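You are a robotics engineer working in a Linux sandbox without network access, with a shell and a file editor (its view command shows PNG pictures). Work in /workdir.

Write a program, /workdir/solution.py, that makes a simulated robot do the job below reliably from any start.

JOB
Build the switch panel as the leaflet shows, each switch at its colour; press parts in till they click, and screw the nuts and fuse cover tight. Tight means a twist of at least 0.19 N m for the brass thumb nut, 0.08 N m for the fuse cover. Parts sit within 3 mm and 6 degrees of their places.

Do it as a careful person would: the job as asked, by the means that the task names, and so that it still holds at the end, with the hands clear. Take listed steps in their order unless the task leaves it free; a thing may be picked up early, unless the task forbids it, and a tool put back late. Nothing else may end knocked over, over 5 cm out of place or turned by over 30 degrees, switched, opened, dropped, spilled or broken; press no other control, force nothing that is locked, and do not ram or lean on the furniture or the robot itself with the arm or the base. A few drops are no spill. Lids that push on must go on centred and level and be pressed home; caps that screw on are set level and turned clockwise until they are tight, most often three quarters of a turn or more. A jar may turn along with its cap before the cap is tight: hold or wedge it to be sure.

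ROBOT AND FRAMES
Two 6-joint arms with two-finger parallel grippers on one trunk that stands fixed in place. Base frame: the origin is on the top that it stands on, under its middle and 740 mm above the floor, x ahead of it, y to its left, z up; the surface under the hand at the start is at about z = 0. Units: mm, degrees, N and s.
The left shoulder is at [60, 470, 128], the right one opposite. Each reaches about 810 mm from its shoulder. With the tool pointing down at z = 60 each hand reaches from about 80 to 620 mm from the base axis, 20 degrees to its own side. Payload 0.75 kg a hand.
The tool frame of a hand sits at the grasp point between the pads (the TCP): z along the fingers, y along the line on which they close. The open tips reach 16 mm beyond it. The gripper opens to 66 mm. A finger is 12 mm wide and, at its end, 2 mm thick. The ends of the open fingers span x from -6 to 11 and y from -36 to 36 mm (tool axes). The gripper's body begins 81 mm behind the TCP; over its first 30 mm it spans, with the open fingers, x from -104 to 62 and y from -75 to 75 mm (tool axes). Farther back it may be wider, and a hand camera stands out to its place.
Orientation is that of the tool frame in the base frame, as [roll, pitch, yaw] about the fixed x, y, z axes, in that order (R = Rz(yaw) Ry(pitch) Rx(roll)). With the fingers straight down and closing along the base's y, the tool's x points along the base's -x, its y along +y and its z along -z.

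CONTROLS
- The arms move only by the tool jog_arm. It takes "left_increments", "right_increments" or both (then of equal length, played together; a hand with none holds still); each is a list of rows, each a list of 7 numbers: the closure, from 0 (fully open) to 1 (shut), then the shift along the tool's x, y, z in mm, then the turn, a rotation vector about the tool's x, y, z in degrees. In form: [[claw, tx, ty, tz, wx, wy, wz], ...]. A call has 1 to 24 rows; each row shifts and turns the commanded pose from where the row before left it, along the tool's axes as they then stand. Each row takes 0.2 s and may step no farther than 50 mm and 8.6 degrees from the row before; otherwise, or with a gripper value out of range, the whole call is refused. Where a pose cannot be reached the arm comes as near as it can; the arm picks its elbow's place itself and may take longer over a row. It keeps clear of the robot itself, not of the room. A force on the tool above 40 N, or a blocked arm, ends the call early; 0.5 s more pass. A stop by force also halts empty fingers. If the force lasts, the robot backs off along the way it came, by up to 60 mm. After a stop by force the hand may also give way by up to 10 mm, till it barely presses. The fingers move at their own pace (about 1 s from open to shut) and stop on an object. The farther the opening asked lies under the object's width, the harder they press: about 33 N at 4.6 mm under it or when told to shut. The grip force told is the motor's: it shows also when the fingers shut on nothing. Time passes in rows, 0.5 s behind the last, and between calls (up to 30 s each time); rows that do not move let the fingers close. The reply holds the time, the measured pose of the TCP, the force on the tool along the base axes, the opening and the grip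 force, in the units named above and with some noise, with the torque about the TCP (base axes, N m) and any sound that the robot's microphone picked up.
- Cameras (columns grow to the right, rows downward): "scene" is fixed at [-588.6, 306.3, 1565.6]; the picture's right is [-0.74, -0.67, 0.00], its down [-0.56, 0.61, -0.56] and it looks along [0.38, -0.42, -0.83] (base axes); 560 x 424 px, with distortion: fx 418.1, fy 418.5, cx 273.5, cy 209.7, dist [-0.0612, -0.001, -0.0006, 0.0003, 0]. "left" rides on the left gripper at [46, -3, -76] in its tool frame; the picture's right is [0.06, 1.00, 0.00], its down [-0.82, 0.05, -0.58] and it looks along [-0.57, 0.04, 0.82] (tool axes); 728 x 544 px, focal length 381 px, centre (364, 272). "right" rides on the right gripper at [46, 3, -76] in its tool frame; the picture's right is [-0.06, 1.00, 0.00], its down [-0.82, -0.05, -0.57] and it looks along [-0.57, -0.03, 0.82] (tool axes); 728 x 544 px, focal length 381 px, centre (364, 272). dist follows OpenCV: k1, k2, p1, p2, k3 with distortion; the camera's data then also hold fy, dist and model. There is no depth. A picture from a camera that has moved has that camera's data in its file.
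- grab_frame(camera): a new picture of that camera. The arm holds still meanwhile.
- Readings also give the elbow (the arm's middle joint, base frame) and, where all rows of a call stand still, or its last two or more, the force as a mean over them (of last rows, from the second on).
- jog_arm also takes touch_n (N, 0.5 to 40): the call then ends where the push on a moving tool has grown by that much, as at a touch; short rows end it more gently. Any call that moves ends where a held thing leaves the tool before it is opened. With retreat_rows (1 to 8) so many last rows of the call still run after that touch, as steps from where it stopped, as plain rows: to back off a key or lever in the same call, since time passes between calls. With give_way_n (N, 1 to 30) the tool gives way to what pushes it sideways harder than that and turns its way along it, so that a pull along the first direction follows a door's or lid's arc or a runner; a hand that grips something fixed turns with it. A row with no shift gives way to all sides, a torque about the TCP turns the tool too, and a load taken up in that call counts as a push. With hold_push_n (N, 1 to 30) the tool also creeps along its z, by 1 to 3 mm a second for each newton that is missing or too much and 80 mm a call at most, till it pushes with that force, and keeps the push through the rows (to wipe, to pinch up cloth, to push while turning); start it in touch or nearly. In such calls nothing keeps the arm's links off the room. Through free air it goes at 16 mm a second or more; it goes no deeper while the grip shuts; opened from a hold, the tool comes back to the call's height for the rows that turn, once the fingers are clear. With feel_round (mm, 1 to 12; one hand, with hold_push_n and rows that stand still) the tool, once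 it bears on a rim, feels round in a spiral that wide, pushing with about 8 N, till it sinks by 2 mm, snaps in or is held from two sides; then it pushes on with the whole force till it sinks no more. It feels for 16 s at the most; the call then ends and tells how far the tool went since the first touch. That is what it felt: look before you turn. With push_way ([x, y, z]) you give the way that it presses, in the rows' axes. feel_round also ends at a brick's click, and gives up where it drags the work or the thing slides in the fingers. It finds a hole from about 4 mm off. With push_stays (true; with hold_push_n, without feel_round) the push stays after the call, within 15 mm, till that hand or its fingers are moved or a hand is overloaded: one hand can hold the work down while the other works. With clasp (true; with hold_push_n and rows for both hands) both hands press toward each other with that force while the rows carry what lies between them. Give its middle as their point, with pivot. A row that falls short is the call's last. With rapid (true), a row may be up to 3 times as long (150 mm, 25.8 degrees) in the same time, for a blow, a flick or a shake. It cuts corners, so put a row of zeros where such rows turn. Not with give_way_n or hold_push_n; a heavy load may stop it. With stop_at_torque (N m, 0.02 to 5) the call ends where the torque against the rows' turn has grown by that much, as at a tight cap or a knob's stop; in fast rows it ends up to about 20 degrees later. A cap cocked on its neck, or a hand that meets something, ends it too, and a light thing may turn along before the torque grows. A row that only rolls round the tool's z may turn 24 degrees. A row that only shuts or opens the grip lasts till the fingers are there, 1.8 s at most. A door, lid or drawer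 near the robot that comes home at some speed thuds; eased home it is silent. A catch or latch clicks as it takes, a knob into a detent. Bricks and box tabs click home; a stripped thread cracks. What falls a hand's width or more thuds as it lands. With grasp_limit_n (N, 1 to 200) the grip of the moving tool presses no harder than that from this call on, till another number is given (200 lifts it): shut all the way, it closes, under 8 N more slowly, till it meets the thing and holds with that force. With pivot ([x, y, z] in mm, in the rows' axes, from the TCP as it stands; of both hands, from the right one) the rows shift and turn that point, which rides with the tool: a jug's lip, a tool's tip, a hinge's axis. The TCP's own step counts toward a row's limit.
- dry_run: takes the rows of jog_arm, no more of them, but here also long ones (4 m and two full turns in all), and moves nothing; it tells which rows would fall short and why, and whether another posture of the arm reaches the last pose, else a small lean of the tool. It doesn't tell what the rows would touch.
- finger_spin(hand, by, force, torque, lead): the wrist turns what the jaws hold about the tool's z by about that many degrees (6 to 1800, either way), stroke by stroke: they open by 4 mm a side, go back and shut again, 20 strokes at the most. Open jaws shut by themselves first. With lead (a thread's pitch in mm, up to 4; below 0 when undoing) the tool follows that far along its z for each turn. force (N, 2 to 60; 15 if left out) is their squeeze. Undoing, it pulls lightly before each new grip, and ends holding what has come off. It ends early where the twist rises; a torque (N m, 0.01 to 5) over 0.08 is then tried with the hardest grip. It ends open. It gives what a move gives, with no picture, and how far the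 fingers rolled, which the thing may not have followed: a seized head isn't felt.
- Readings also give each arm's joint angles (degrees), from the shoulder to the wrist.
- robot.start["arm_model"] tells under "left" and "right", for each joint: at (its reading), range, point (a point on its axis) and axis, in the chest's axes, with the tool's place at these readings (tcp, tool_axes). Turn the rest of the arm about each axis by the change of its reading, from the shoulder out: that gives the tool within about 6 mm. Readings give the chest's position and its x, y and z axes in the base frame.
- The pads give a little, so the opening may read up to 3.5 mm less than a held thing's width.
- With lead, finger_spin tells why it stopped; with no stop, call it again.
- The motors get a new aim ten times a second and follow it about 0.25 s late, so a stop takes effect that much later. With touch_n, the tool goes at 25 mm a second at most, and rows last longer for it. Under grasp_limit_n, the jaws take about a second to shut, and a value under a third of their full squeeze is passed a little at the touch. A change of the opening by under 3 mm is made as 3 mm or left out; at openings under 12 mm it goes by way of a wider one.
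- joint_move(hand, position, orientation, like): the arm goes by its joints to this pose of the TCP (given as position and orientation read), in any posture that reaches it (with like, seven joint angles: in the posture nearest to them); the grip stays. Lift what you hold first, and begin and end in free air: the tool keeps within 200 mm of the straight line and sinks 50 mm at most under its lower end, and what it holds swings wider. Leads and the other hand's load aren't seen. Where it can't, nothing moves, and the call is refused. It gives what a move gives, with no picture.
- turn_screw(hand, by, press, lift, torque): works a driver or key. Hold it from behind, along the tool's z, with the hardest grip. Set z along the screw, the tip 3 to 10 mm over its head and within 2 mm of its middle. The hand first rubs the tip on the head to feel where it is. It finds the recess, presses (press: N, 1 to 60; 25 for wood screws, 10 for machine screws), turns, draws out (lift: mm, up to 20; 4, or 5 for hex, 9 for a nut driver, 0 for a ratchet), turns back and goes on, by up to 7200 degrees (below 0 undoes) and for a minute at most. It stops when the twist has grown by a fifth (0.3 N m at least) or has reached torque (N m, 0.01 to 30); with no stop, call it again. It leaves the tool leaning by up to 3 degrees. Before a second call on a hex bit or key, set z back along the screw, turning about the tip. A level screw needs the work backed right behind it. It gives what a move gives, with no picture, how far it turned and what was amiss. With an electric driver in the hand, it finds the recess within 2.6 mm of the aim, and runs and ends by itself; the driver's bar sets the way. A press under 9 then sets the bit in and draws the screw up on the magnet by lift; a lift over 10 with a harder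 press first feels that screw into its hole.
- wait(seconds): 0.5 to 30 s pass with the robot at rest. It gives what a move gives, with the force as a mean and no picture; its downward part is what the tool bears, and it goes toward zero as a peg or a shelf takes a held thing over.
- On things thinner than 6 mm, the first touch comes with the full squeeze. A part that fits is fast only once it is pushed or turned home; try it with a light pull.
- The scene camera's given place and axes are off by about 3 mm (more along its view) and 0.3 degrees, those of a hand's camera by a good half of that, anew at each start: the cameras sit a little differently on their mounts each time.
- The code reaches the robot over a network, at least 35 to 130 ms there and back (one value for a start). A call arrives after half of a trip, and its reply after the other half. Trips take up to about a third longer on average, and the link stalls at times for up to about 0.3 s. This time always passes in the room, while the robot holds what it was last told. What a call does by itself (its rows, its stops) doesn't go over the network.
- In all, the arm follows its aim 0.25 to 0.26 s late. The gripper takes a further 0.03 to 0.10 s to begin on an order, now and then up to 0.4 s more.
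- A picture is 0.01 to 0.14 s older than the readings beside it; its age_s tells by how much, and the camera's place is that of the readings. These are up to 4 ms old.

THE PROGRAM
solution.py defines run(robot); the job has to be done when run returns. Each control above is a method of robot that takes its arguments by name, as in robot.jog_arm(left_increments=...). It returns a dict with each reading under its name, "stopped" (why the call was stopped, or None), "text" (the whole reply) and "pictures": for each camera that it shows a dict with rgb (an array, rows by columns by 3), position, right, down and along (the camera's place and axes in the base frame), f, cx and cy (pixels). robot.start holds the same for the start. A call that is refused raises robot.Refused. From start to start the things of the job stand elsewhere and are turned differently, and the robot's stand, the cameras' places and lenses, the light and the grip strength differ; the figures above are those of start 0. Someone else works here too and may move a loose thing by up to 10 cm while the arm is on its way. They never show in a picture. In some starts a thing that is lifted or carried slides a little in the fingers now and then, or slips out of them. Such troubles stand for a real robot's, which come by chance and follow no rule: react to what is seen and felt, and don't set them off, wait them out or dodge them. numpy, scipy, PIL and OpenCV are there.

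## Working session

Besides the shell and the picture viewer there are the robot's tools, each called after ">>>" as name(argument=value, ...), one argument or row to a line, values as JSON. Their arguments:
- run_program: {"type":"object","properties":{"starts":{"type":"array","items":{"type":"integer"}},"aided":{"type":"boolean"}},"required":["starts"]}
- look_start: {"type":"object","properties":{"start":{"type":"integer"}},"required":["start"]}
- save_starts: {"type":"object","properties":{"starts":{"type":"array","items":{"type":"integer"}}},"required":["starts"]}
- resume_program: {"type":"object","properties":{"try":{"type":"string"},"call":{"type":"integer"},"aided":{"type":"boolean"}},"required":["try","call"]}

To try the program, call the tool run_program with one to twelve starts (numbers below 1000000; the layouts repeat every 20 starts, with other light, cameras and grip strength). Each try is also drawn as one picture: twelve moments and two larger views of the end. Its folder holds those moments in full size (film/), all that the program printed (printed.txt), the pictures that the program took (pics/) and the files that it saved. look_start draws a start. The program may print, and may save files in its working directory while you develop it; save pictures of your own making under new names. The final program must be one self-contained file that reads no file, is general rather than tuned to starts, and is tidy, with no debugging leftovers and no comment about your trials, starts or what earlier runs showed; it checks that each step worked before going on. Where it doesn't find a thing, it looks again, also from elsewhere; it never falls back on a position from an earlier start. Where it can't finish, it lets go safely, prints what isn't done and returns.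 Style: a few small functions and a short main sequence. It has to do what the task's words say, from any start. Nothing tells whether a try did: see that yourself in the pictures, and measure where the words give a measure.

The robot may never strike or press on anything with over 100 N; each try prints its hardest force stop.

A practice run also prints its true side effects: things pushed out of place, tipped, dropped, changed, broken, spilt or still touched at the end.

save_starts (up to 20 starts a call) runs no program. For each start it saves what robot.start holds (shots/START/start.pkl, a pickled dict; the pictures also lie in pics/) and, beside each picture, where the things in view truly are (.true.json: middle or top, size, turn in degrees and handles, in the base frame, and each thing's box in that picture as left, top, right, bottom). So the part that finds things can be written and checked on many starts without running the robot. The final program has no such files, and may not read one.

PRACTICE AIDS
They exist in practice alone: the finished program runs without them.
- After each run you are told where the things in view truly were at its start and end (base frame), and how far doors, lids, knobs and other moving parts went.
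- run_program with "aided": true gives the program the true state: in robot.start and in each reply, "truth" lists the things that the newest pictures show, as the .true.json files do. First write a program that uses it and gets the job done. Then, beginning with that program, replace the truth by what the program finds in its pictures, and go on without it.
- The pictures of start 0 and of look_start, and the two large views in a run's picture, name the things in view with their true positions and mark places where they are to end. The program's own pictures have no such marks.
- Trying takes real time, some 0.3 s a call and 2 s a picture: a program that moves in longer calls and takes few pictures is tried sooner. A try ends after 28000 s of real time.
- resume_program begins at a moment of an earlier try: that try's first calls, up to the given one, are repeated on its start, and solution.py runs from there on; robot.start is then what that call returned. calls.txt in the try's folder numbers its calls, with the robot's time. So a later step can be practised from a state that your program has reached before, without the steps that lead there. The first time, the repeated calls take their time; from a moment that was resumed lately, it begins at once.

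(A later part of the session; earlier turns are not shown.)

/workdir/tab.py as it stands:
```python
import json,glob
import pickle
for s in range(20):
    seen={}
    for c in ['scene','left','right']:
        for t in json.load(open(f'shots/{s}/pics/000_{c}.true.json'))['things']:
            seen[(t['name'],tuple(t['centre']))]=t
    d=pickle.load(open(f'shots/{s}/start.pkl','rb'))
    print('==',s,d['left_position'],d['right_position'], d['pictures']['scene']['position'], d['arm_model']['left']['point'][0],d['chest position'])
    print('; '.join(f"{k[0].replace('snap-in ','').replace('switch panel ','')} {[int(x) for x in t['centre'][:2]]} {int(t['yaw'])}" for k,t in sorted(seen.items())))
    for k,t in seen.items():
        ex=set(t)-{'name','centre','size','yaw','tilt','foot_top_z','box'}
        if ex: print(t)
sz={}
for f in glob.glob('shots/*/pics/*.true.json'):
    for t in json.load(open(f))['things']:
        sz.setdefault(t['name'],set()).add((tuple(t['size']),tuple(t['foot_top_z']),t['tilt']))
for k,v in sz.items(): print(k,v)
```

View /workdir/pics/layouts.png

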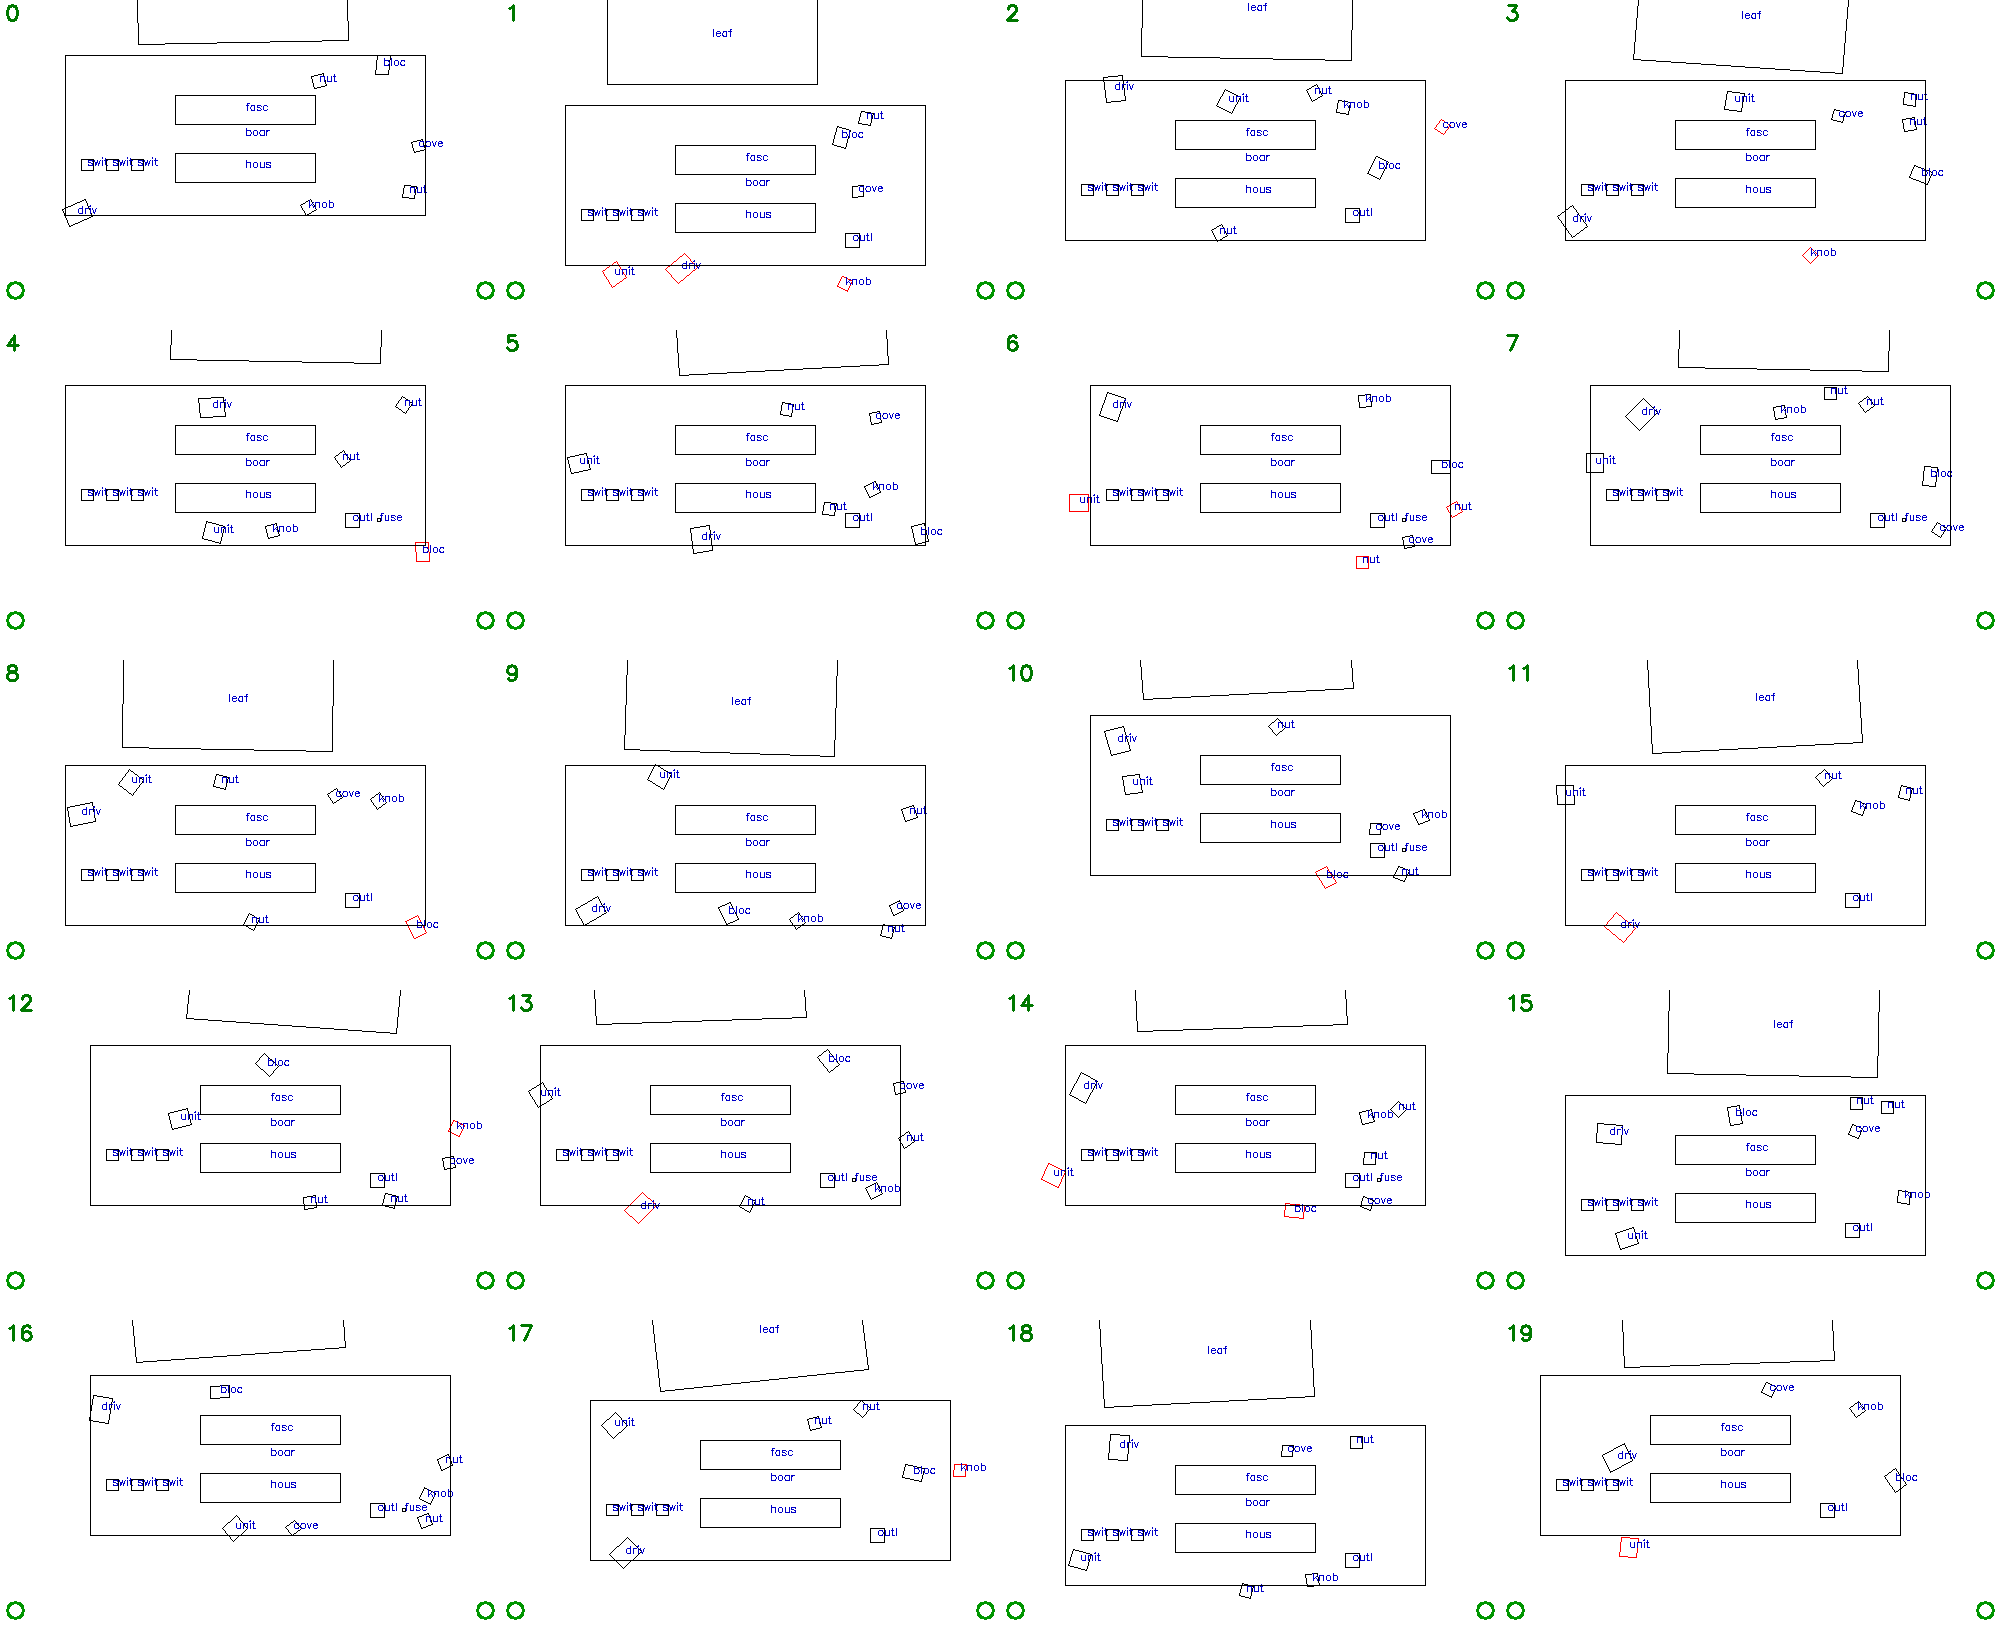

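```bash
cd /workdir; cat > solution.py <<'E'
import numpy as np, cv2, pickle, time, os, sys
from scipy.spatial.transform import Rotation as Rot
DOWN=np.diag([-1.,1,-1])
def pose(r,h): return np.array(r[h+'_position']),Rot.from_euler('xyz',r[h+'_orientation'],degrees=True).as_matrix()
def E(yaw=0,pitch=0,roll=0): return Rot.from_euler('xyz',[roll,pitch,yaw],degrees=True).as_matrix()@DOWN
class Arm:
    def __init__(s,robot,h):
        s.r,s.h=robot,h; s.p,s.R=pose(robot.start,h); s.c=0
    def go(s,p,R,**k):
        p=np.array(p,float)
        rv=Rot.from_matrix(s.R.T@R).as_rotvec(degrees=True)
        n=int(max(1,np.ceil(np.linalg.norm(p-s.p)/35),np.ceil(np.linalg.norm(rv)/8)))
        rows=[];d=(p-s.p)/n
        for i in range(n):
            rows.append([s.c,*(s.R.T@d),*(rv/n)]); s.p=s.p+d; s.R=s.R@Rot.from_rotvec(rv/n,degrees=True).as_matrix()
        r=s.r.jog_arm(**{s.h+'_increments':[[float(x) for x in w] for w in rows]},**k)
        s.rep(r);return r
    def still(s,n=2):
        r=s.r.jog_arm(**{s.h+'_increments':[[s.c,0,0,0,0,0,0]]*n});s.rep(r);return r
    def rep(s,r):
        p,R=pose(r,s.h)
        print(s.h,r['t'],'cmd',s.p.round(1),'err',(p-s.p).round(1),Rot.from_matrix(R@s.R.T).as_rotvec(degrees=True).round(1),r[s.h+'_contact_force'],r['stopped'],list(r['pictures']))
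def run(robot):
    print(os.getcwd(),sys.path,os.path.exists('/workdir/tab.py'),dir(robot))
    L,Rr=Arm(robot,'left'),Arm(robot,'right')
    r=L.still();print(r['text'],r.keys());L.still();L.still()
    L.go([430,110,250],E(0,-25)); L.still(); r=robot.grab_frame(camera='left'); print(r['text'],r.keys())
    L.go([520,130,270],E(0,-22)); L.still(); robot.grab_frame(camera='left')
    L.go([520,-20,270],E(0,-22)); L.still(); robot.grab_frame(camera='left')
    L.go([510,130,160],E(0,-22)); L.still(); robot.grab_frame(camera='left')
    L.go([510,-20,160],E(0,-22)); L.still(); robot.grab_frame(camera='left')
    L.go([300,250,260],E(0,20)); L.still(); robot.grab_frame(camera='left')
    Rr.go([510,-90,160],E(0,-22)); Rr.still(); robot.grab_frame(camera='right')
    Rr.go([540,-90,260],E(0,-22)); Rr.still(); robot.grab_frame(camera='right')
    Rr.go([300,-230,260],E(0,20)); Rr.still(); robot.grab_frame(camera='right')
    Rr.go([260,-230,110],E(0,0)); Rr.still(); robot.grab_frame(camera='right')
    Rr.go([300,-80,130],E(0,0)); Rr.still(); robot.grab_frame(camera='right')
    Rr.go([300,40,130],E(0,0)); Rr.still(); robot.grab_frame(camera='right')
    Rr.go([420,-60,110],E(0,0)); Rr.still(); r=robot.grab_frame(camera='right')
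    print(r['truth'])
E
```

```text
(no output)
```

>>> run_program(
  starts=[0],
  aided=true,
)

```text
start 0: the program ran to its end; ended at 40 s after 42 calls; force stops 0; side effects: sp case tipped; picture: runs/003_start0/film.png
truly, at the start (base frame, mm): led driver middle [214.0, 345.0, 22.0], turned 113.0 degrees; plywood fascia middle [420.0, 10.0, 37.0], turned -90.0 degrees; terminal block middle [510.0, -266.0, 21.0], turned 86.0 degrees; brass thumb nut middle [478.0, -138.0, 22.0], turned -167.0 degrees; brass thumb nut middle [256.0, -319.0, 22.0], turned 83.0 degrees; red snap-in switch middle [310.0, 225.0, 31.0], turned -90.0 degrees; green snap-in switch middle [310.0, 325.0, 31.0], turned -90.0 degrees; blue snap-in switch middle [310.0, 275.0, 31.0], turned -90.0 degrees; dimmer knob middle [225.0, -117.0, 23.0], turned -147.0 degrees; fuse cover middle [348.0, -337.0, 25.0], turned 17.0 degrees; panel housing middle [305.0, 10.0, 42.0], turned -90.0 degrees; switch panel board middle [370.0, 10.0, 19.0], turned -90.0 degrees; switch panel leaflet middle [652.0, 15.0, 133.0], turned -89.0 degrees
truly, at the end (base frame, mm): led driver middle [214.0, 345.0, 22.0], turned 113.0 degrees; dimmer unit middle [459.0, 340.0, 41.0], turned 36.0 degrees; plywood fascia middle [436.0, 4.0, 37.0], turned -87.0 degrees; terminal block middle [510.0, -266.0, 21.0], turned 87.0 degrees; red snap-in switch middle [310.0, 225.0, 31.0], turned -90.0 degrees; green snap-in switch middle [310.0, 325.0, 31.0], turned -90.0 degrees; blue snap-in switch middle [310.0, 275.0, 31.0], turned -90.0 degrees; dimmer knob middle [225.0, -117.0, 23.0], turned -147.0 degrees; fuse cover middle [348.0, -337.0, 25.0], turned 17.0 degrees; panel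 housing middle [364.0, 6.0, 46.0], turned -91.0 degrees; switch panel board middle [370.0, 10.0, 19.0], turned -90.0 degrees; switch panel leaflet middle [652.0, 15.0, 133.0], turned -89.0 degrees
   0.9 -51.3] [ 0.  -0.2 -0. ] [1.4, 1.1, -0.1] None []
right 33.3 cmd [300. -80. 130.] err [-16.7  -4.6 -55.1] [-0.4 -0.1 -0. ] [-1.8, -2.4, 0.2] None []
right 34.4 cmd [300. -80. 130.] err [-16.5  -3.6 -55. ] [-0.4 -0.1 -0. ] [-2.0, -2.8, -0.7] None []
right 35.9 cmd [300.  40. 130.] err [-14.3  -2.2 -56.1] [-0.7 -0.1  0.2] [-1.7, -3.9, -0.5] None []
right 36.9 cmd [300.  40. 130.] err [-14.2  -1.4 -55.7] [-0.7 -0.1  0.1] [-1.7, -4.5, -1.0] None []
right 38.7 cmd [420. -60. 110.] err [-12.8  -0.2 -57.6] [-0.6  0.3 -0.6] [2.0, 2.5, 0.7] None []
right 39.7 cmd [420. -60. 110.] err [-12.8  -0.2 -57.7] [-0.6  0.3 -0.6] [1.4, 1.8, 0.3] None []
[{'name': 'led driver', 'centre': [214.0, 345.0, 22.0], 'size': [50.0, 38.0, 14.0], 'yaw': 113.0, 'tilt': 0, 'foot_top_z': [15.0, 29.0]}, {'name': 'dimmer unit', 'centre': [459.0, 340.0, 41.0], 'size': [34.0, 38.0, 51.0], 'yaw': 36.0, 'tilt': 0, 'foot_top_z': [15.0, 66.0]}, {'name': 'plywood fascia', 'centre': [436.0, 4.0, 37.0], 'size': [280.0, 58.0, 28.0], 'yaw': -87.0, 'tilt': 0, 'foot_top_z': [23.0, 51.0]}, {'name': 'terminal block', 'centre': [510.0, -266.0, 21.0], 'size': [26.0, 38.0, 11.0], 'yaw': 87.0, 'tilt': 0, 'foot_top_z': [15.0, 26.0]}, {'name': 'brass thumb nut', 'centre': [478.0, -138.0, 22.0], 'size': [24.0, 24.0, 13.0], 'yaw': -167.0, 'tilt': 0, 'foot_top_z': [15.0, 28.0]}, {'name': 'red snap-in switch', 'centre': [310.0, 225.0, 31.0], 'size': [23.0, 23.0, 25.0], 'yaw': -90.0, 'tilt': 0, 'foot_top_z': [19.0, 44.0]}, {'name': 'green snap-in switch', 'centre': [310.0, 325.0, 31.0], 'size': [23.0, 23.0, 25.0], 'yaw': -90.0, 'tilt':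 0, 'foot_top_z': [19.0, 44.0]}, {'name': 'blue snap-in switch', 'centre': [310.0, 275.0, 31.0], 'size': [23.0, 23.0, 25.0], 'yaw': -90.0, 'tilt': 0, 'foot_top_z': [19.0, 44.0]}, {'name': 'dimmer knob', 'centre': [225.0, -117.0, 23.0], 'size': [24.0, 24.0, 16.0], 'yaw': -147.0, 'tilt': 0, 'foot_top_z': [15.0, 31.0]}, {'name': 'fuse cover', 'centre': [348.0, -337.0, 25.0], 'size': [22.0, 22.0, 20.0], 'yaw': 17.0, 'tilt': 0, 'foot_top_z': [15.0, 35.0]}, {'name': 'panel housing', 'centre': [365.0, 6.0, 46.0], 'size': [280.0, 58.0, 53.0], 'yaw': -92.0, 'tilt': 110, 'foot_top_z': [10.0, 83.0]}, {'name': 'switch panel board', 'centre': [370.0, 10.0, 19.0], 'size': [720.0, 320.0, 37.0], 'yaw': -90.0, 'tilt': 0, 'foot_top_z': [0.0, 37.0]}, {'name': 'switch panel leaflet', 'centre': [652.0, 15.0, 133.0], 'size': [420.0, 193.0, 265.0], 'yaw': -89.0, 'tilt': 0, 'foot_top_z': [0.0, 265.0]}]
```

```bash
cd /workdir/runs/003_start0; ls . pics film; cut -c1-400 printed.txt | head -90; head -5 calls.txt | cut -c1-300
```

```text
.:
calls.txt
film
film.png
pics
printed.txt
solution.py

film:
00_0s.png
01_5s.png
02_5s.png
03_12s.png
04_19s.png
05_19s.png
06_24s.png
07_24s.png
08_31s.png
09_36s.png
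10_36s.png
11_40s.png

pics:
000_left.json
000_left.png
000_right.json
000_right.png
000_scene.json
000_scene.png
007_left.json
007_left.png
010_left.json
010_left.png
013_left.json
013_left.png
017_left.json
017_left.png
020_left.json
020_left.png
024_left.json
024_left.png
027_right.json
027_right.png
031_right.json
031_right.png
034_right.json
034_right.png
038_right.json
038_right.png
041_right.json
041_right.png
045_right.json
045_right.png
048_right.json
048_right.png
left 1.0 cmd [333.9 115.1 232.8] err [ 0.3 -0.1  0.2] [-0.1 -0.2  0. ] [1.7, -0.6, 0.3] None []
t: 1.0
left_position: [334.2, 115.0, 233.0]
left_orientation: [179.0, -0.7, 179.7]
left_contact_force: [1.7, -0.6, 0.3]
left_mean force: [0.83, -0.86, 0.98]
left_moment: [0.0, 0.02, -0.01]
left_finger_gap: 65.9
left_gripper_force: 0.0
left_joint angles: [52.3, 19.4, 0.0, 62.6, 0.0, 99.2, 52.0]
left_elbow: [155.1, 347.1, 391.1]
right_position: [336.0, -249.2, 235.2]
right_orientation: [-179.2, -0.8, -179.8]
right_contact_force: [-0.2, 0.3, -0.6]
right_mean force: [-0.67, 0.04, -0.26]
right_moment: [0.0, 0.03, -0.02]
right_finger_gap: 65.9
right_gripper_force: 0.2
right_joint angles: [38.7, -0.4, 0.0, 89.1, -0.1, 92.4, 38.5]
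right_elbow: [105.0, -433.8, 428.2]
left joints allow a turn about the tool's z of: [220.0, -120.0]
chest position: [-0.0, 0.1, 128.0]
chest axes: [[1.0, 0.0, 0.0], [0.0, 1.0, 0.0], [0.0, 0.0, 1.0]] dict_keys(['stopped', 'text', 't', 'left_position', 'left_orientation', 'left_contact_force', 'left_mean force', 'left_moment', 'left_finger_gap', 'left_gripper_force', 'left_joint angles', 'left_elbow', 'right_position', 'right_orientation', 'right_contact_force', 'right_mean force', 'right_moment', 'right_finger_gap', 'right_gripper
left 2.0 cmd [333.9 115.1 232.8] err [ 0.3 -0.1  0.2] [-0.1 -0.2  0. ] [0.8, -1.5, 0.7] None []
left 3.0 cmd [333.9 115.1 232.8] err [ 0.3 -0.1  0.2] [-0.1 -0.2  0. ] [0.8, -2.1, 1.8] None []
left 4.5 cmd [430. 110. 250.] err [-4.1  1.3  1.5] [ 0.   0.7 -0.5] [-2.4, 2.2, -0.9] None []
left 5.5 cmd [430. 110. 250.] err [-2.9  1.3  0.7] [ 0.2  0.5 -0.4] [-2.0, 2.9, -1.3] None []
taken dict_keys(['stopped', 'text', 'taken', 'truth', 'pictures'])
left 6.8 cmd [520. 130. 270.] err [-5.1 -0.2 -4.1] [0.3 0.3 0.4] [-1.4, 1.8, -0.8] None []
left 7.8 cmd [520. 130. 270.] err [-4.5 -0.8  2.8] [-0.6 -0.6  0.4] [0.4, 0.3, 1.2] None []
left 8.8 cmd [520. -20. 270.] err [ -4.5 149.3   1.6] [-0.5 -0.5  0.4] [-0.5, 0.5, 0.8] None []
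left 9.8 cmd [520. -20. 270.] err [ -4.5 149.3   1.6] [-0.5 -0.5  0.4] [-1.3, -0.6, 1.2] None []
left 12.0 cmd [510. 130. 160.] err [ -2.4 145.2  -9.6] [-0.1  0.5  0.4] [2.5, -1.8, -0.2] None []
left 13.0 cmd [510. 130. 160.] err [ -2.9 145.1  -9.5] [-0.2  0.5  0.1] [2.9, -1.2, -0.3] None []
left 14.7 cmd [510. -20. 160.] err [ -7.7 147.9  -3.9] [ 0.   0.2 -0.3] [-2.8, 1.6, -0.8] None []
left 15.8 cmd [510. -20. 160.] err [ -7.4 147.9  -3.8] [ 0.1  0.2 -0.2] [-1.9, 2.4, -1.6] None []
left 18.7 cmd [300. 250. 260.] err [ -2.4 145.6  -4. ] [-0.7 -0.4  0. ] [2.5, -0.8, 0.7] None []
left 19.7 cmd [300. 250. 260.] err [ -3.1 146.1  -3.8] [-0.7 -0.2 -0.2] [1.4, -1.0, 0.4] None []
right 22.1 cmd [510. -90. 160.] err [-0.3 -3.7  0.6] [-0.5  0.5 -0.1] [-3.8, -3.9, -1.5] None []
right 23.1 cmd [510. -90. 160.] err [ 0.4 -3.3  0.6] [-0.5  0.4 -0.1] [-3.2, -3.2, -0.7] None []
right 24.4 cmd [540. -90. 260.] err [-17.5   3.3 -52.7] [-0.  -0.2 -0.2] [-1.1, -0.8, 0.1] None []
right 25.4 cmd [540. -90. 260.] err [-17.9   4.3 -50.3] [ 0.3 -0.5  0. ] [-0.5, 0.2, -0.2] None []
right 27.8 cmd [ 300. -230.  260.] err [-14.3   5.4 -57. ] [-0.3 -0.2  0.1] [1.2, 0.5, 0.9] None []
right 28.8 cmd [ 300. -230.  260.] err [-15.2   4.9 -57.6] [-0.3  0.1  0. ] [1.9, 1.0, 0.1] None []
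right 30.6 cmd [ 260. -230.  110.] err [-14.1   1.2 -50.8] [-0. -0.  0.] [0.5, 1.0, 0.0] None []
right 31.6 cmd [ 260. -230.  110.] err [-13.8   0.9 -51.3] [ 0.  -0.2 -0. ] [1.4, 1.1, -0.1] None []
right 33.3 cmd [300. -80. 130.] err [-16.7  -4.6 -55.1] [-0.4 -0.1 -0. ] [-1.8, -2.4, 0.2] None []
right 34.4 cmd [300. -80. 130.] err [-16.5  -3.6 -55. ] [-0.4 -0.1 -0. ] [-2.0, -2.8, -0.7] None []
right 35.9 cmd [300.  40. 130.] err [-14.3  -2.2 -56.1] [-0.7 -0.1  0.2] [-1.7, -3.9, -0.5] None []
right 36.9 cmd [300.  40. 130.] err [-14.2  -1.4 -55.7] [-0.7 -0.1  0.1] [-1.7, -4.5, -1.0] None []
right 38.7 cmd [420. -60. 110.] err [-12.8  -0.2 -57.6] [-0.6  0.3 -0.6] [2.0, 2.5, 0.7] None []
right 39.7 cmd [420. -60. 110.] err [-12.8  -0.2 -57.7] [-0.6  0.3 -0.6] [1.4, 1.8, 0.3] None []
[{'name': 'led driver', 'centre': [214.0, 345.0, 22.0], 'size': [50.0, 38.0, 14.0], 'yaw': 113.0, 'tilt': 0, 'foot_top_z': [15.0, 29.0]}, {'name': 'dimmer unit', 'centre': [459.0, 340.0, 41.0], 'size': [34.0, 38.0, 51.0], 'yaw': 36.0, 'tilt': 0, 'foot_top_z': [15.0, 66.0]}, {'name': 'plywood fascia', 'centre': [436.0, 4.0, 37.0], 'size': [280.0, 58.0, 28.0], 'yaw': -87.0, 'tilt': 0, 'foot_top_z': 
1 1.0 s jog_arm
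2 2.0 s jog_arm
3 3.0 s jog_arm
4 4.5 s jog_arm
5 5.5 s jog_arm
```

```bash
cd /workdir; cat > mont.py <<'E'
import sys,cv2,numpy as np
# usage: mont.py out cols scale rot files...
out,cols,sc,rot=sys.argv[1],int(sys.argv[2]),float(sys.argv[3]),int(sys.argv[4])
ims=[]
for f in sys.argv[5:]:
    crop=None
    if '@' in f: f,c=f.split('@');crop=[int(x) for x in c.split(',')]
    im=cv2.imread(f)
    if crop: im=im[crop[1]:crop[3],crop[0]:crop[2]]
    if rot: im=im[::-1,::-1]
    im=cv2.resize(im,None,fx=sc,fy=sc,interpolation=cv2.INTER_CUBIC if sc>1 else cv2.INTER_AREA)
    cv2.putText(im,f.split('/')[-1][:-4],(3,12),0,.45,(0,255,255),1)
    ims.append(im)
H=max(i.shape[0] for i in ims);W=max(i.shape[1] for i in ims)
ims=[cv2.copyMakeBorder(i,0,H-i.shape[0],0,W-i.shape[1],0) for i in ims]
while len(ims)%cols: ims.append(np.zeros_like(ims[0]))
cv2.imwrite(out,np.vstack([np.hstack(ims[i:i+cols]) for i in range(0,len(ims),cols)]))
E
P=runs/003_start0/pics; python3 mont.py pics/m.png 2 1.2 1 $P/007_left.png $P/010_left.png $P/020_left.png $P/031_right.png
```

```text
(no output)
```

View /workdir/pics/m.png

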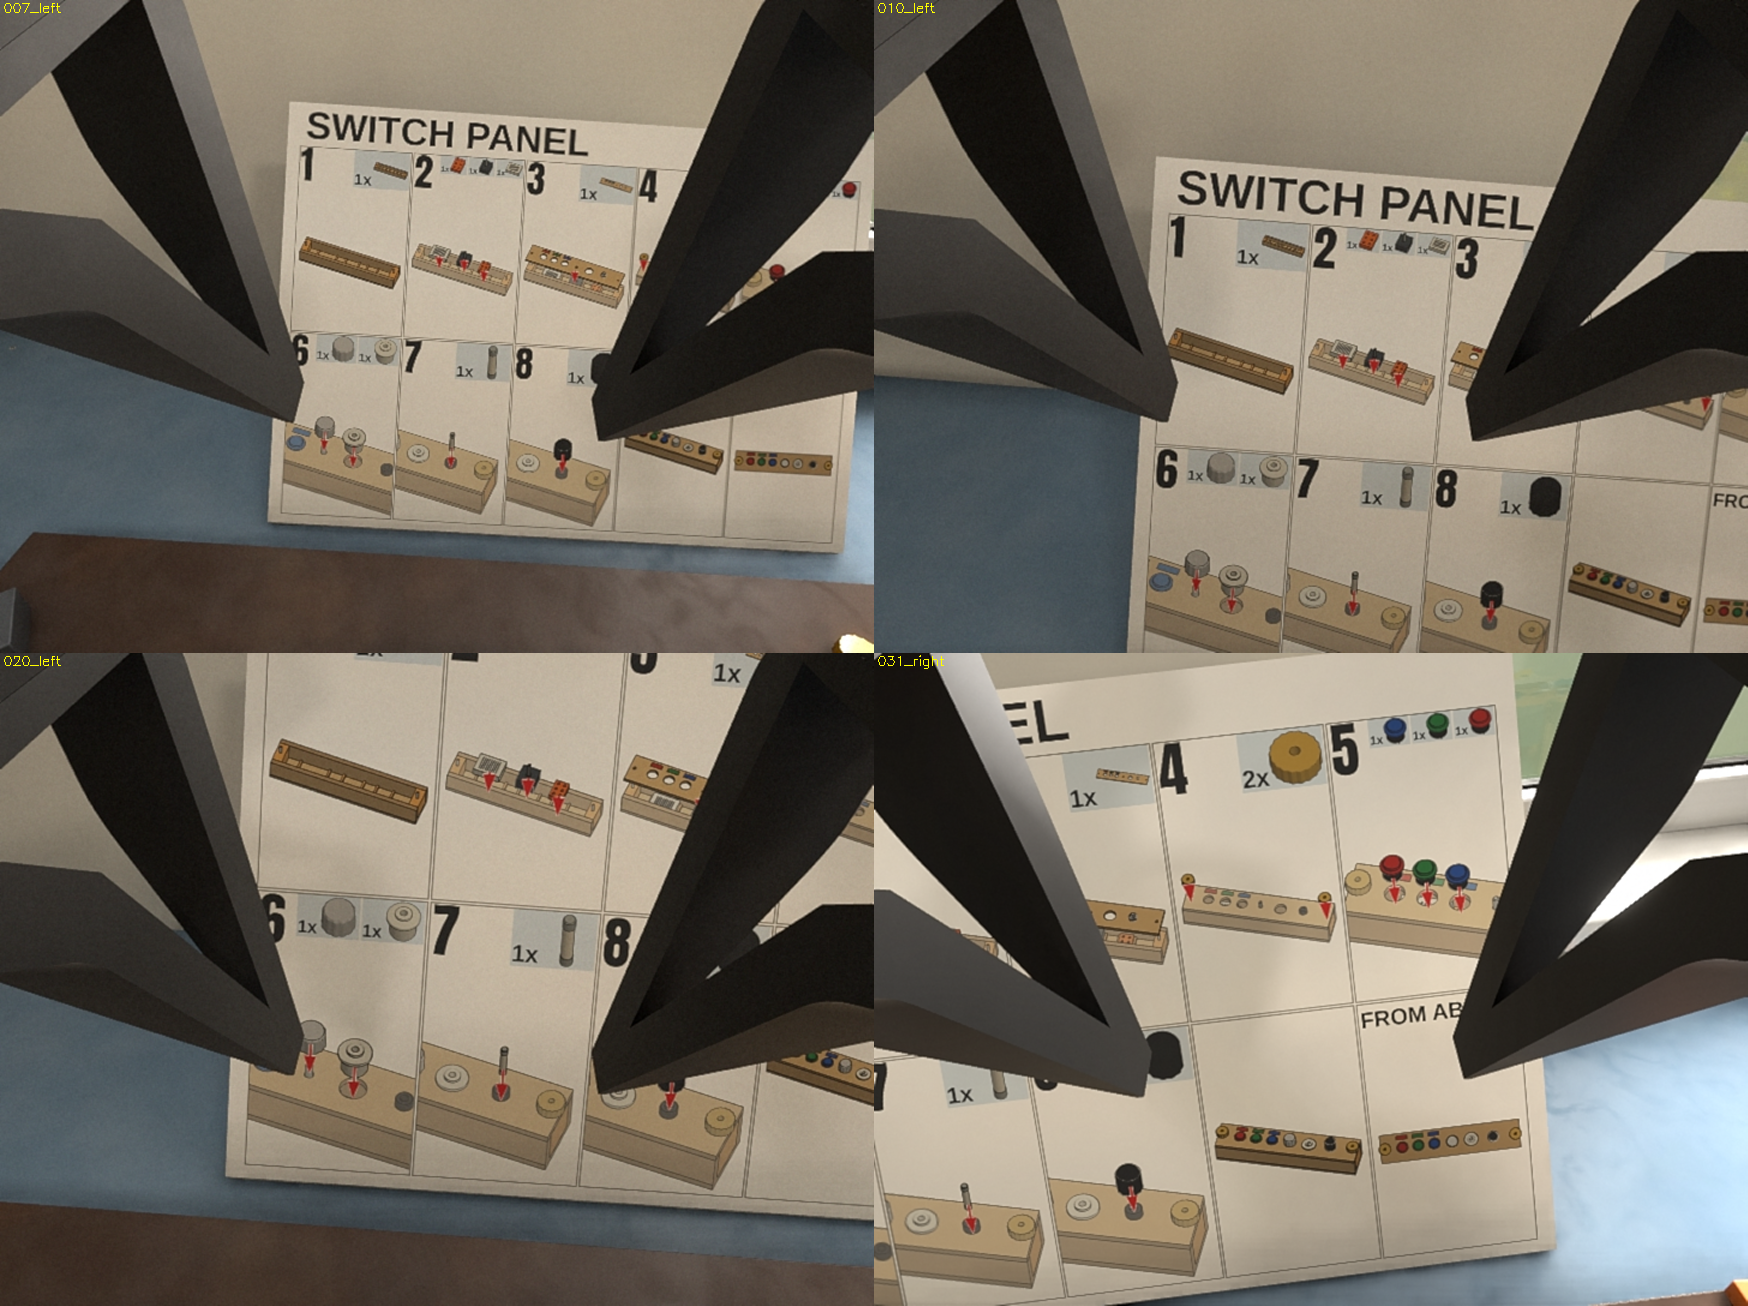

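```bash
cd /workdir; python3 -c "
import pickle,numpy as np
from scipy.spatial.transform import Rotation as Rot
for s in range(0,20,2):
    d=pickle.load(open(f'shots/{s}/start.pkl','rb'))
    for h in ['left','right']:
        p=d['pictures'][h]
        R=Rot.from_euler('xyz',d[h+'_orientation'],degrees=True).as_matrix()
        print(s,h,p['f'],p['cx'],p['cy'],p.get('dist'),p['rgb'].shape,(R.T@(p['position']-d[h+'_position'])).round(1),(R.T@p['along']).round(3),(R.T@p['right']).round(3))
"
python3 mont.py pics/m.png 5 0.5 1 $(for s in $(seq 0 19); do echo shots/$s/pics/000_right.png; done)
```

```text
0 left 381.4 364.0 272.0 None (544, 728, 3) [ 47.4  -1.8 -76.9] [-0.576  0.036  0.817] [ 0.061  0.998 -0.001]
0 right 381.4 364.0 272.0 None (544, 728, 3) [ 46.1   4.3 -74.3] [-0.575 -0.034  0.818] [-0.059  0.998 -0.   ]
2 left 381.4 364.0 272.0 None (544, 728, 3) [ 47.2  -1.9 -77. ] [-0.574  0.035  0.818] [ 0.061  0.998 -0.   ]
2 right 381.4 364.0 272.0 None (544, 728, 3) [ 46.3   4.1 -74.1] [-0.574 -0.034  0.818] [-0.059  0.998  0.   ]
4 left 381.4 364.0 272.0 None (544, 728, 3) [ 48.2  -2.  -76.1] [-0.574  0.034  0.818] [0.061 0.998 0.001]
4 right 381.4 364.0 272.0 None (544, 728, 3) [ 46.2   4.3 -74.4] [-0.574 -0.035  0.818] [-0.059  0.998  0.001]
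6 left 381.4 364.0 272.0 None (544, 728, 3) [ 46.7  -2.  -76.8] [-0.574  0.036  0.818] [ 0.061  0.998 -0.001]
6 right 381.4 364.0 272.0 None (544, 728, 3) [ 46.    4.  -73.9] [-0.574 -0.033  0.818] [-0.059  0.998 -0.001]
8 left 381.4 364.0 272.0 None (544, 728, 3) [ 47.   -1.7 -76.5] [-0.575  0.035  0.817] [ 0.06   0.998 -0.   ]
8 right 381.4 364.0 272.0 None (544, 728, 3) [ 46.1   4.2 -74.3] [-0.576 -0.034  0.817] [-0.059  0.998  0.   ]
10 left 381.4 364.0 272.0 None (544, 728, 3) [ 47.   -1.8 -76.7] [-0.574  0.035  0.818] [ 0.06   0.998 -0.001]
10 right 381.4 364.0 272.0 None (544, 728, 3) [ 46.4   4.3 -74.3] [-0.573 -0.034  0.819] [-0.06   0.998 -0.001]
12 left 381.4 364.0 272.0 None (544, 728, 3) [ 47.   -2.  -76.8] [-0.574  0.036  0.818] [ 0.06   0.998 -0.002]
12 right 381.4 364.0 272.0 None (544, 728, 3) [ 46.2   4.2 -74.3] [-0.574 -0.032  0.818] [-0.06   0.998 -0.002]
14 left 381.4 364.0 272.0 None (544, 728, 3) [ 47.   -1.9 -76.8] [-0.575  0.034  0.818] [ 0.059  0.998 -0.   ]
14 right 381.4 364.0 272.0 None (544, 728, 3) [ 46.5   4.2 -74.3] [-0.574 -0.034  0.818] [-0.059  0.998 -0.001]
16 left 381.4 364.0 272.0 None (544, 728, 3) [ 47.1  -1.9 -76.6] [-0.573  0.034  0.819] [0.06  0.998 0.   ]
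16 right 381.4 364.0 272.0 None (544, 728, 3) [ 46.2   4.1 -74.4] [-0.574 -0.035  0.818] [-0.059  0.998  0.   ]
18 left 381.4 364.0 272.0 None (544, 728, 3) [ 47.1  -1.7 -76.9] [-0.575  0.036  0.818] [ 0.061  0.998 -0.001]
18 right 381.4 364.0 272.0 None (544, 728, 3) [ 46.3   4.1 -74.5] [-0.575 -0.032  0.818] [-0.059  0.998 -0.003]
```

View /workdir/pics/m.png

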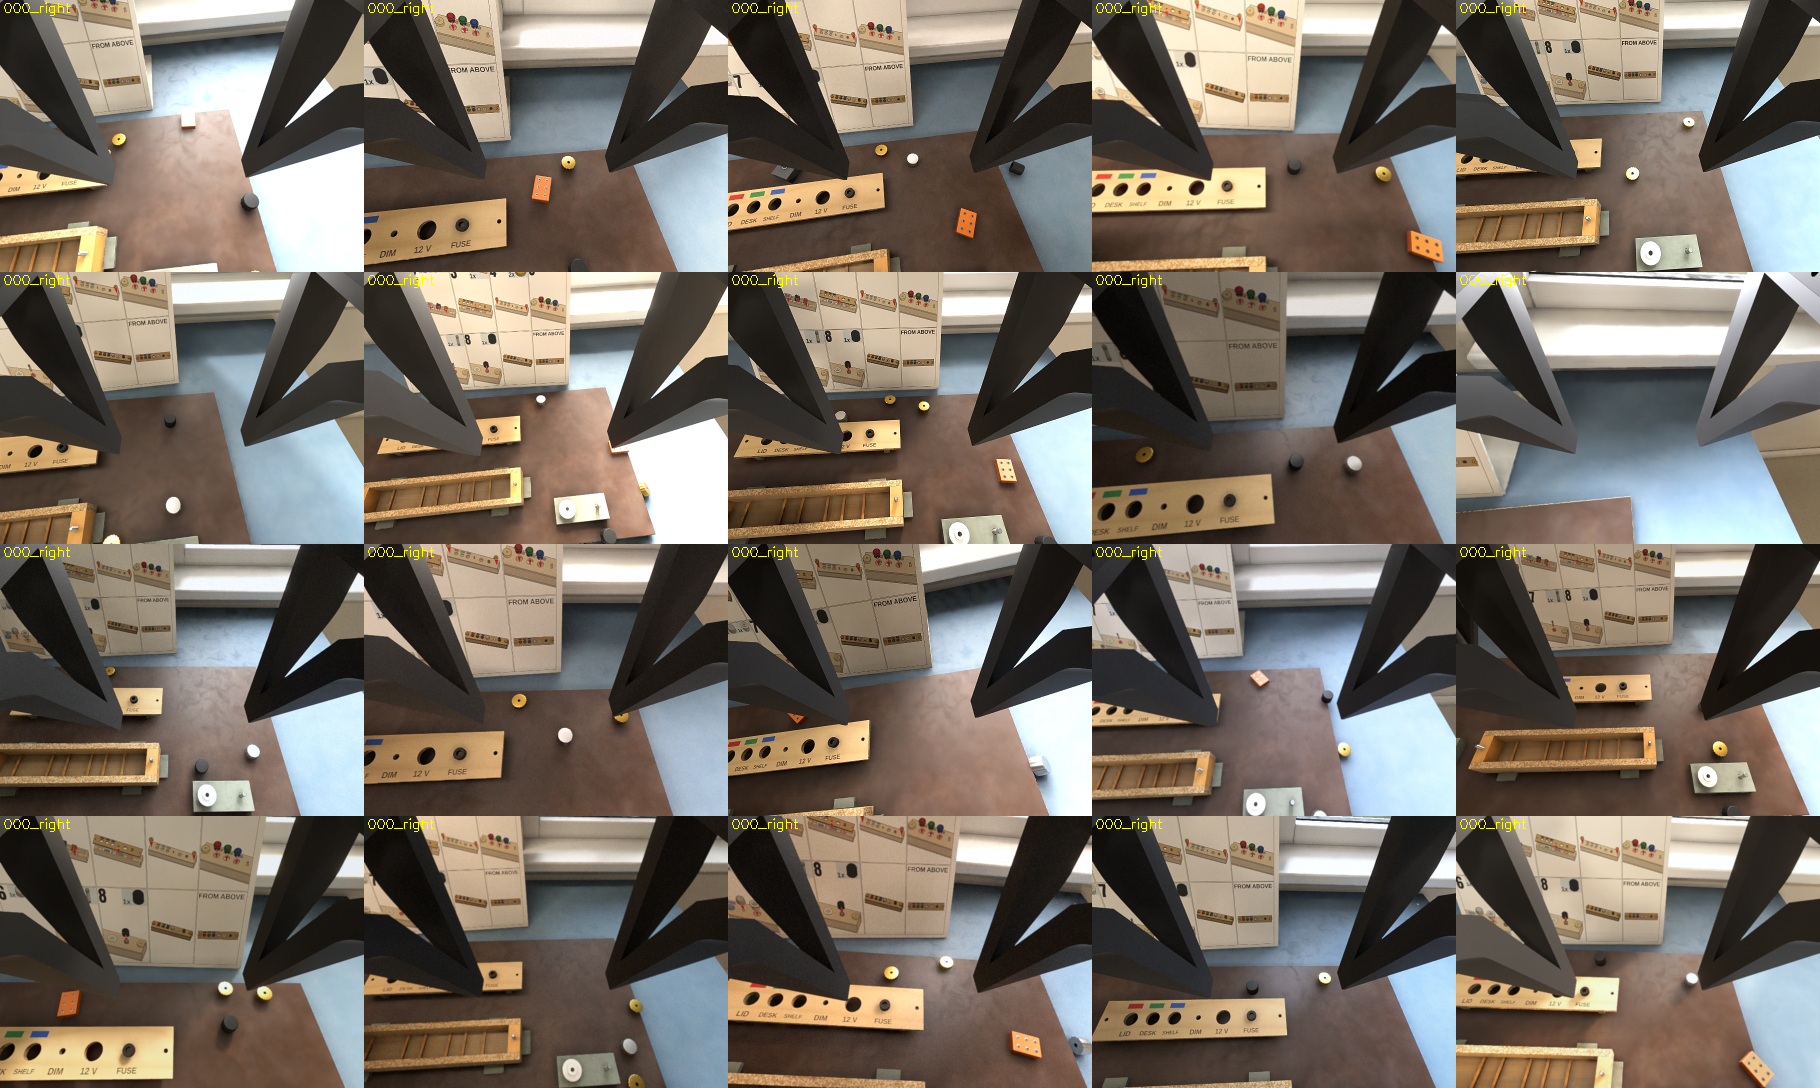

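```bash
mkdir -p /workdir/dev; cd /workdir; cat > dev/kin.py <<'E'
import numpy as np, cv2, pickle, time, os, sys
from scipy.spatial.transform import Rotation as Rot
DOWN=np.diag([-1.,1,-1])
def rot(v): return cv2.Rodrigues(np.asarray(v,float))[0]
def rvec(R): return Rot.from_matrix(R).as_rotvec()
def pose(r,h): return np.array(r[h+'_position']),Rot.from_euler('xyz',r[h+'_orientation'],degrees=True).as_matrix()
def E(yaw=0,pitch=0,roll=0): return Rot.from_euler('xyz',[roll,pitch,yaw],degrees=True).as_matrix()@DOWN
USE=[0,1,3,4,5,6]
class Kin:
    def __init__(s,start,h):
        m=start['arm_model'][h]
        s.at=np.radians(m['at'])[USE]; s.rng=np.radians(m['range'])[USE]
        s.pt=np.array(m['point'])[USE]+[0,0,128]; s.ax=np.array(m['axis'])[USE]; s.ax/=np.linalg.norm(s.ax,axis=1)[:,None]
        s.p0=np.array(m['tcp'])+[0,0,128]; s.R0=Rot.from_matrix(np.array(m['tool_axes']).T).as_matrix()
    def fk(s,q,jac=False):
        R=np.eye(3);t=np.zeros(3);A=[];P=[]
        for a,p,d in zip(s.ax,s.pt,q-s.at):
            A.append(R@a);P.append(R@p+t)
            r=rot(a*d); t=R@(p-r@p)+t; R=R@r
        p=R@s.p0+t
        if not jac: return p,R@s.R0
        A=np.array(A)
        return p,R@s.R0,np.vstack([np.cross(A,p-np.array(P)).T,A.T])
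    def ik(s,p,R,q):
        q=q.copy();W=np.array([1,1,1,200,200,200.])
        for i in range(40):
            a,B,J=s.fk(q,True); e=np.r_[p-a,rvec(R@B.T)]*W
            if np.linalg.norm(e)<.02: return q
            J=J*W[:,None]; d=np.linalg.solve(J.T@J+np.eye(6)*20,J.T@e)
            q=q+d*min(1,.3/abs(d).max()); q=np.clip(q,s.rng[:,0]+.03,s.rng[:,1]-.03); q[2]=max(q[2],np.radians(25))
        return None
class Arm:
    def __init__(s,robot,h):
        s.r,s.h=robot,h; s.p,s.R=pose(robot.start,h); s.c=0; s.k=Kin(robot.start,h); s.last=robot.start; s.log=[]
        s.q=s.k.ik(s.p,s.R,s.k.at)
    def go(s,p,R,settle=2,**k):
        p=np.array(p,float)
        rv=Rot.from_matrix(s.R.T@R).as_rotvec(degrees=True)
        n=int(max(1,np.ceil(np.linalg.norm(p-s.p)/35),np.ceil(np.linalg.norm(rv)/8)))
        rows=[];d=(p-s.p)/n; a,B,q=s.p,s.R,s.q
        for i in range(n):
            rows.append([s.c,*(B.T@d),*(rv/n)]); a=a+d; B=B@Rot.from_rotvec(rv/n,degrees=True).as_matrix()
            q=s.k.ik(a,B,q)
            if q is None: print('unreachable',s.h,p); return None
        s.p,s.R,s.q=a,B,q
        rows+=[[s.c,0,0,0,0,0,0]]*settle
        for i in range(0,len(rows),24):
            r=s.r.jog_arm(**{s.h+'_increments':[[float(x) for x in w] for w in rows[i:i+24]]},**k)
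        s.rep(r);return r
    def still(s,n=2,**k):
        r=s.r.jog_arm(**{s.h+'_increments':[[s.c,0,0,0,0,0,0]]*n},**k);s.rep(r);return r
    def rep(s,r):
        s.last=r
        p,R=pose(r,s.h); q=s.k.ik(p,R,s.q)
        print(s.h,r['t'],'cmd',s.p.round(1),'err',(p-s.p).round(1),Rot.from_matrix(R@s.R.T).as_rotvec(degrees=True).round(1),'dq',None if q is None else np.degrees(q-s.q).round(2),r[s.h+'_contact_force'],r[s.h+'_finger_gap'],r['stopped'])
    def pic(s):
        r=s.r.grab_frame(camera=s.h); P=dict(r['pictures'][s.h]); P['read']={k:v for k,v in s.last.items() if k not in('pictures','text','truth')};P['h']=s.h;P['truth']=r.get('truth');P['cmd']=(s.p,s.R,s.q)
        LOG.append(P); return P
LOG=[]
E
cat dev/kin.py > solution.py; cat >> solution.py <<'E'
def run(robot):
    L,Rr=Arm(robot,'left'),Arm(robot,'right')
    T={}
    for t in robot.start['truth']: T.setdefault(t['name'],[]).append(t)
    b=np.array(T['switch panel board'][0]['centre']);b[2]=0
    def shot(A,p,*e):
        if A.go(p,E(*e)) : A.pic()
    for A,sg in((L,1),(Rr,-1)):
        A.go([300,sg*300,250],E())
    for A,sg in((L,1),(Rr,-1)):
        shot(A,b+[-60,sg*260,260],0,25)
        shot(A,b+[-60,sg*150,240],-sg*30,15)
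        shot(A,b+[-65,sg*130,130],0,0)
        shot(A,b+[-65,sg*130,100],-sg*90,0)
        shot(A,b+[-65,sg*60,100],-sg*90,0)
        shot(A,b+[-65,sg*60,100],0,0)
        shot(A,b+[-65,sg*20,100],0,10)
        shot(A,b+[-65,sg*20,100],0,-30)
        shot(A,b+[30,sg*110,100],0,0)
        shot(A,b+[50,sg*120,80],-sg*60,-35)
        shot(A,b+[-65,sg*240,120],0,0)
        rk=b+([-60,265,0] if sg>0 else [-110,-240,0])
        shot(A,rk+[0,0,85],0,0)
        shot(A,rk+[0,0,85],-sg*45,-30)
        for n,ts in T.items():
            for t in ts:
                if n.split()[-1] in('driver','unit','block','nut','knob','cover') and t['centre'][1]*sg>0:
                    c=np.array(t['centre']);c[2]=t['foot_top_z'][1]
                    A.go([*A.p[:2],140],E(-sg*20,-10)); A.go([*c[:2],140],E(-sg*20,-10))
                    shot(A,c+[0,0,32],-sg*20,-5)
                    shot(A,c+[0,0,28],-sg*45,-35)
        A.go([*A.p[:2],150],E(-sg*20,-20))
        A.go([300,sg*300,250],E())
    pickle.dump(LOG,open('log.pkl','wb'))
E
```

```text
(no output)
```

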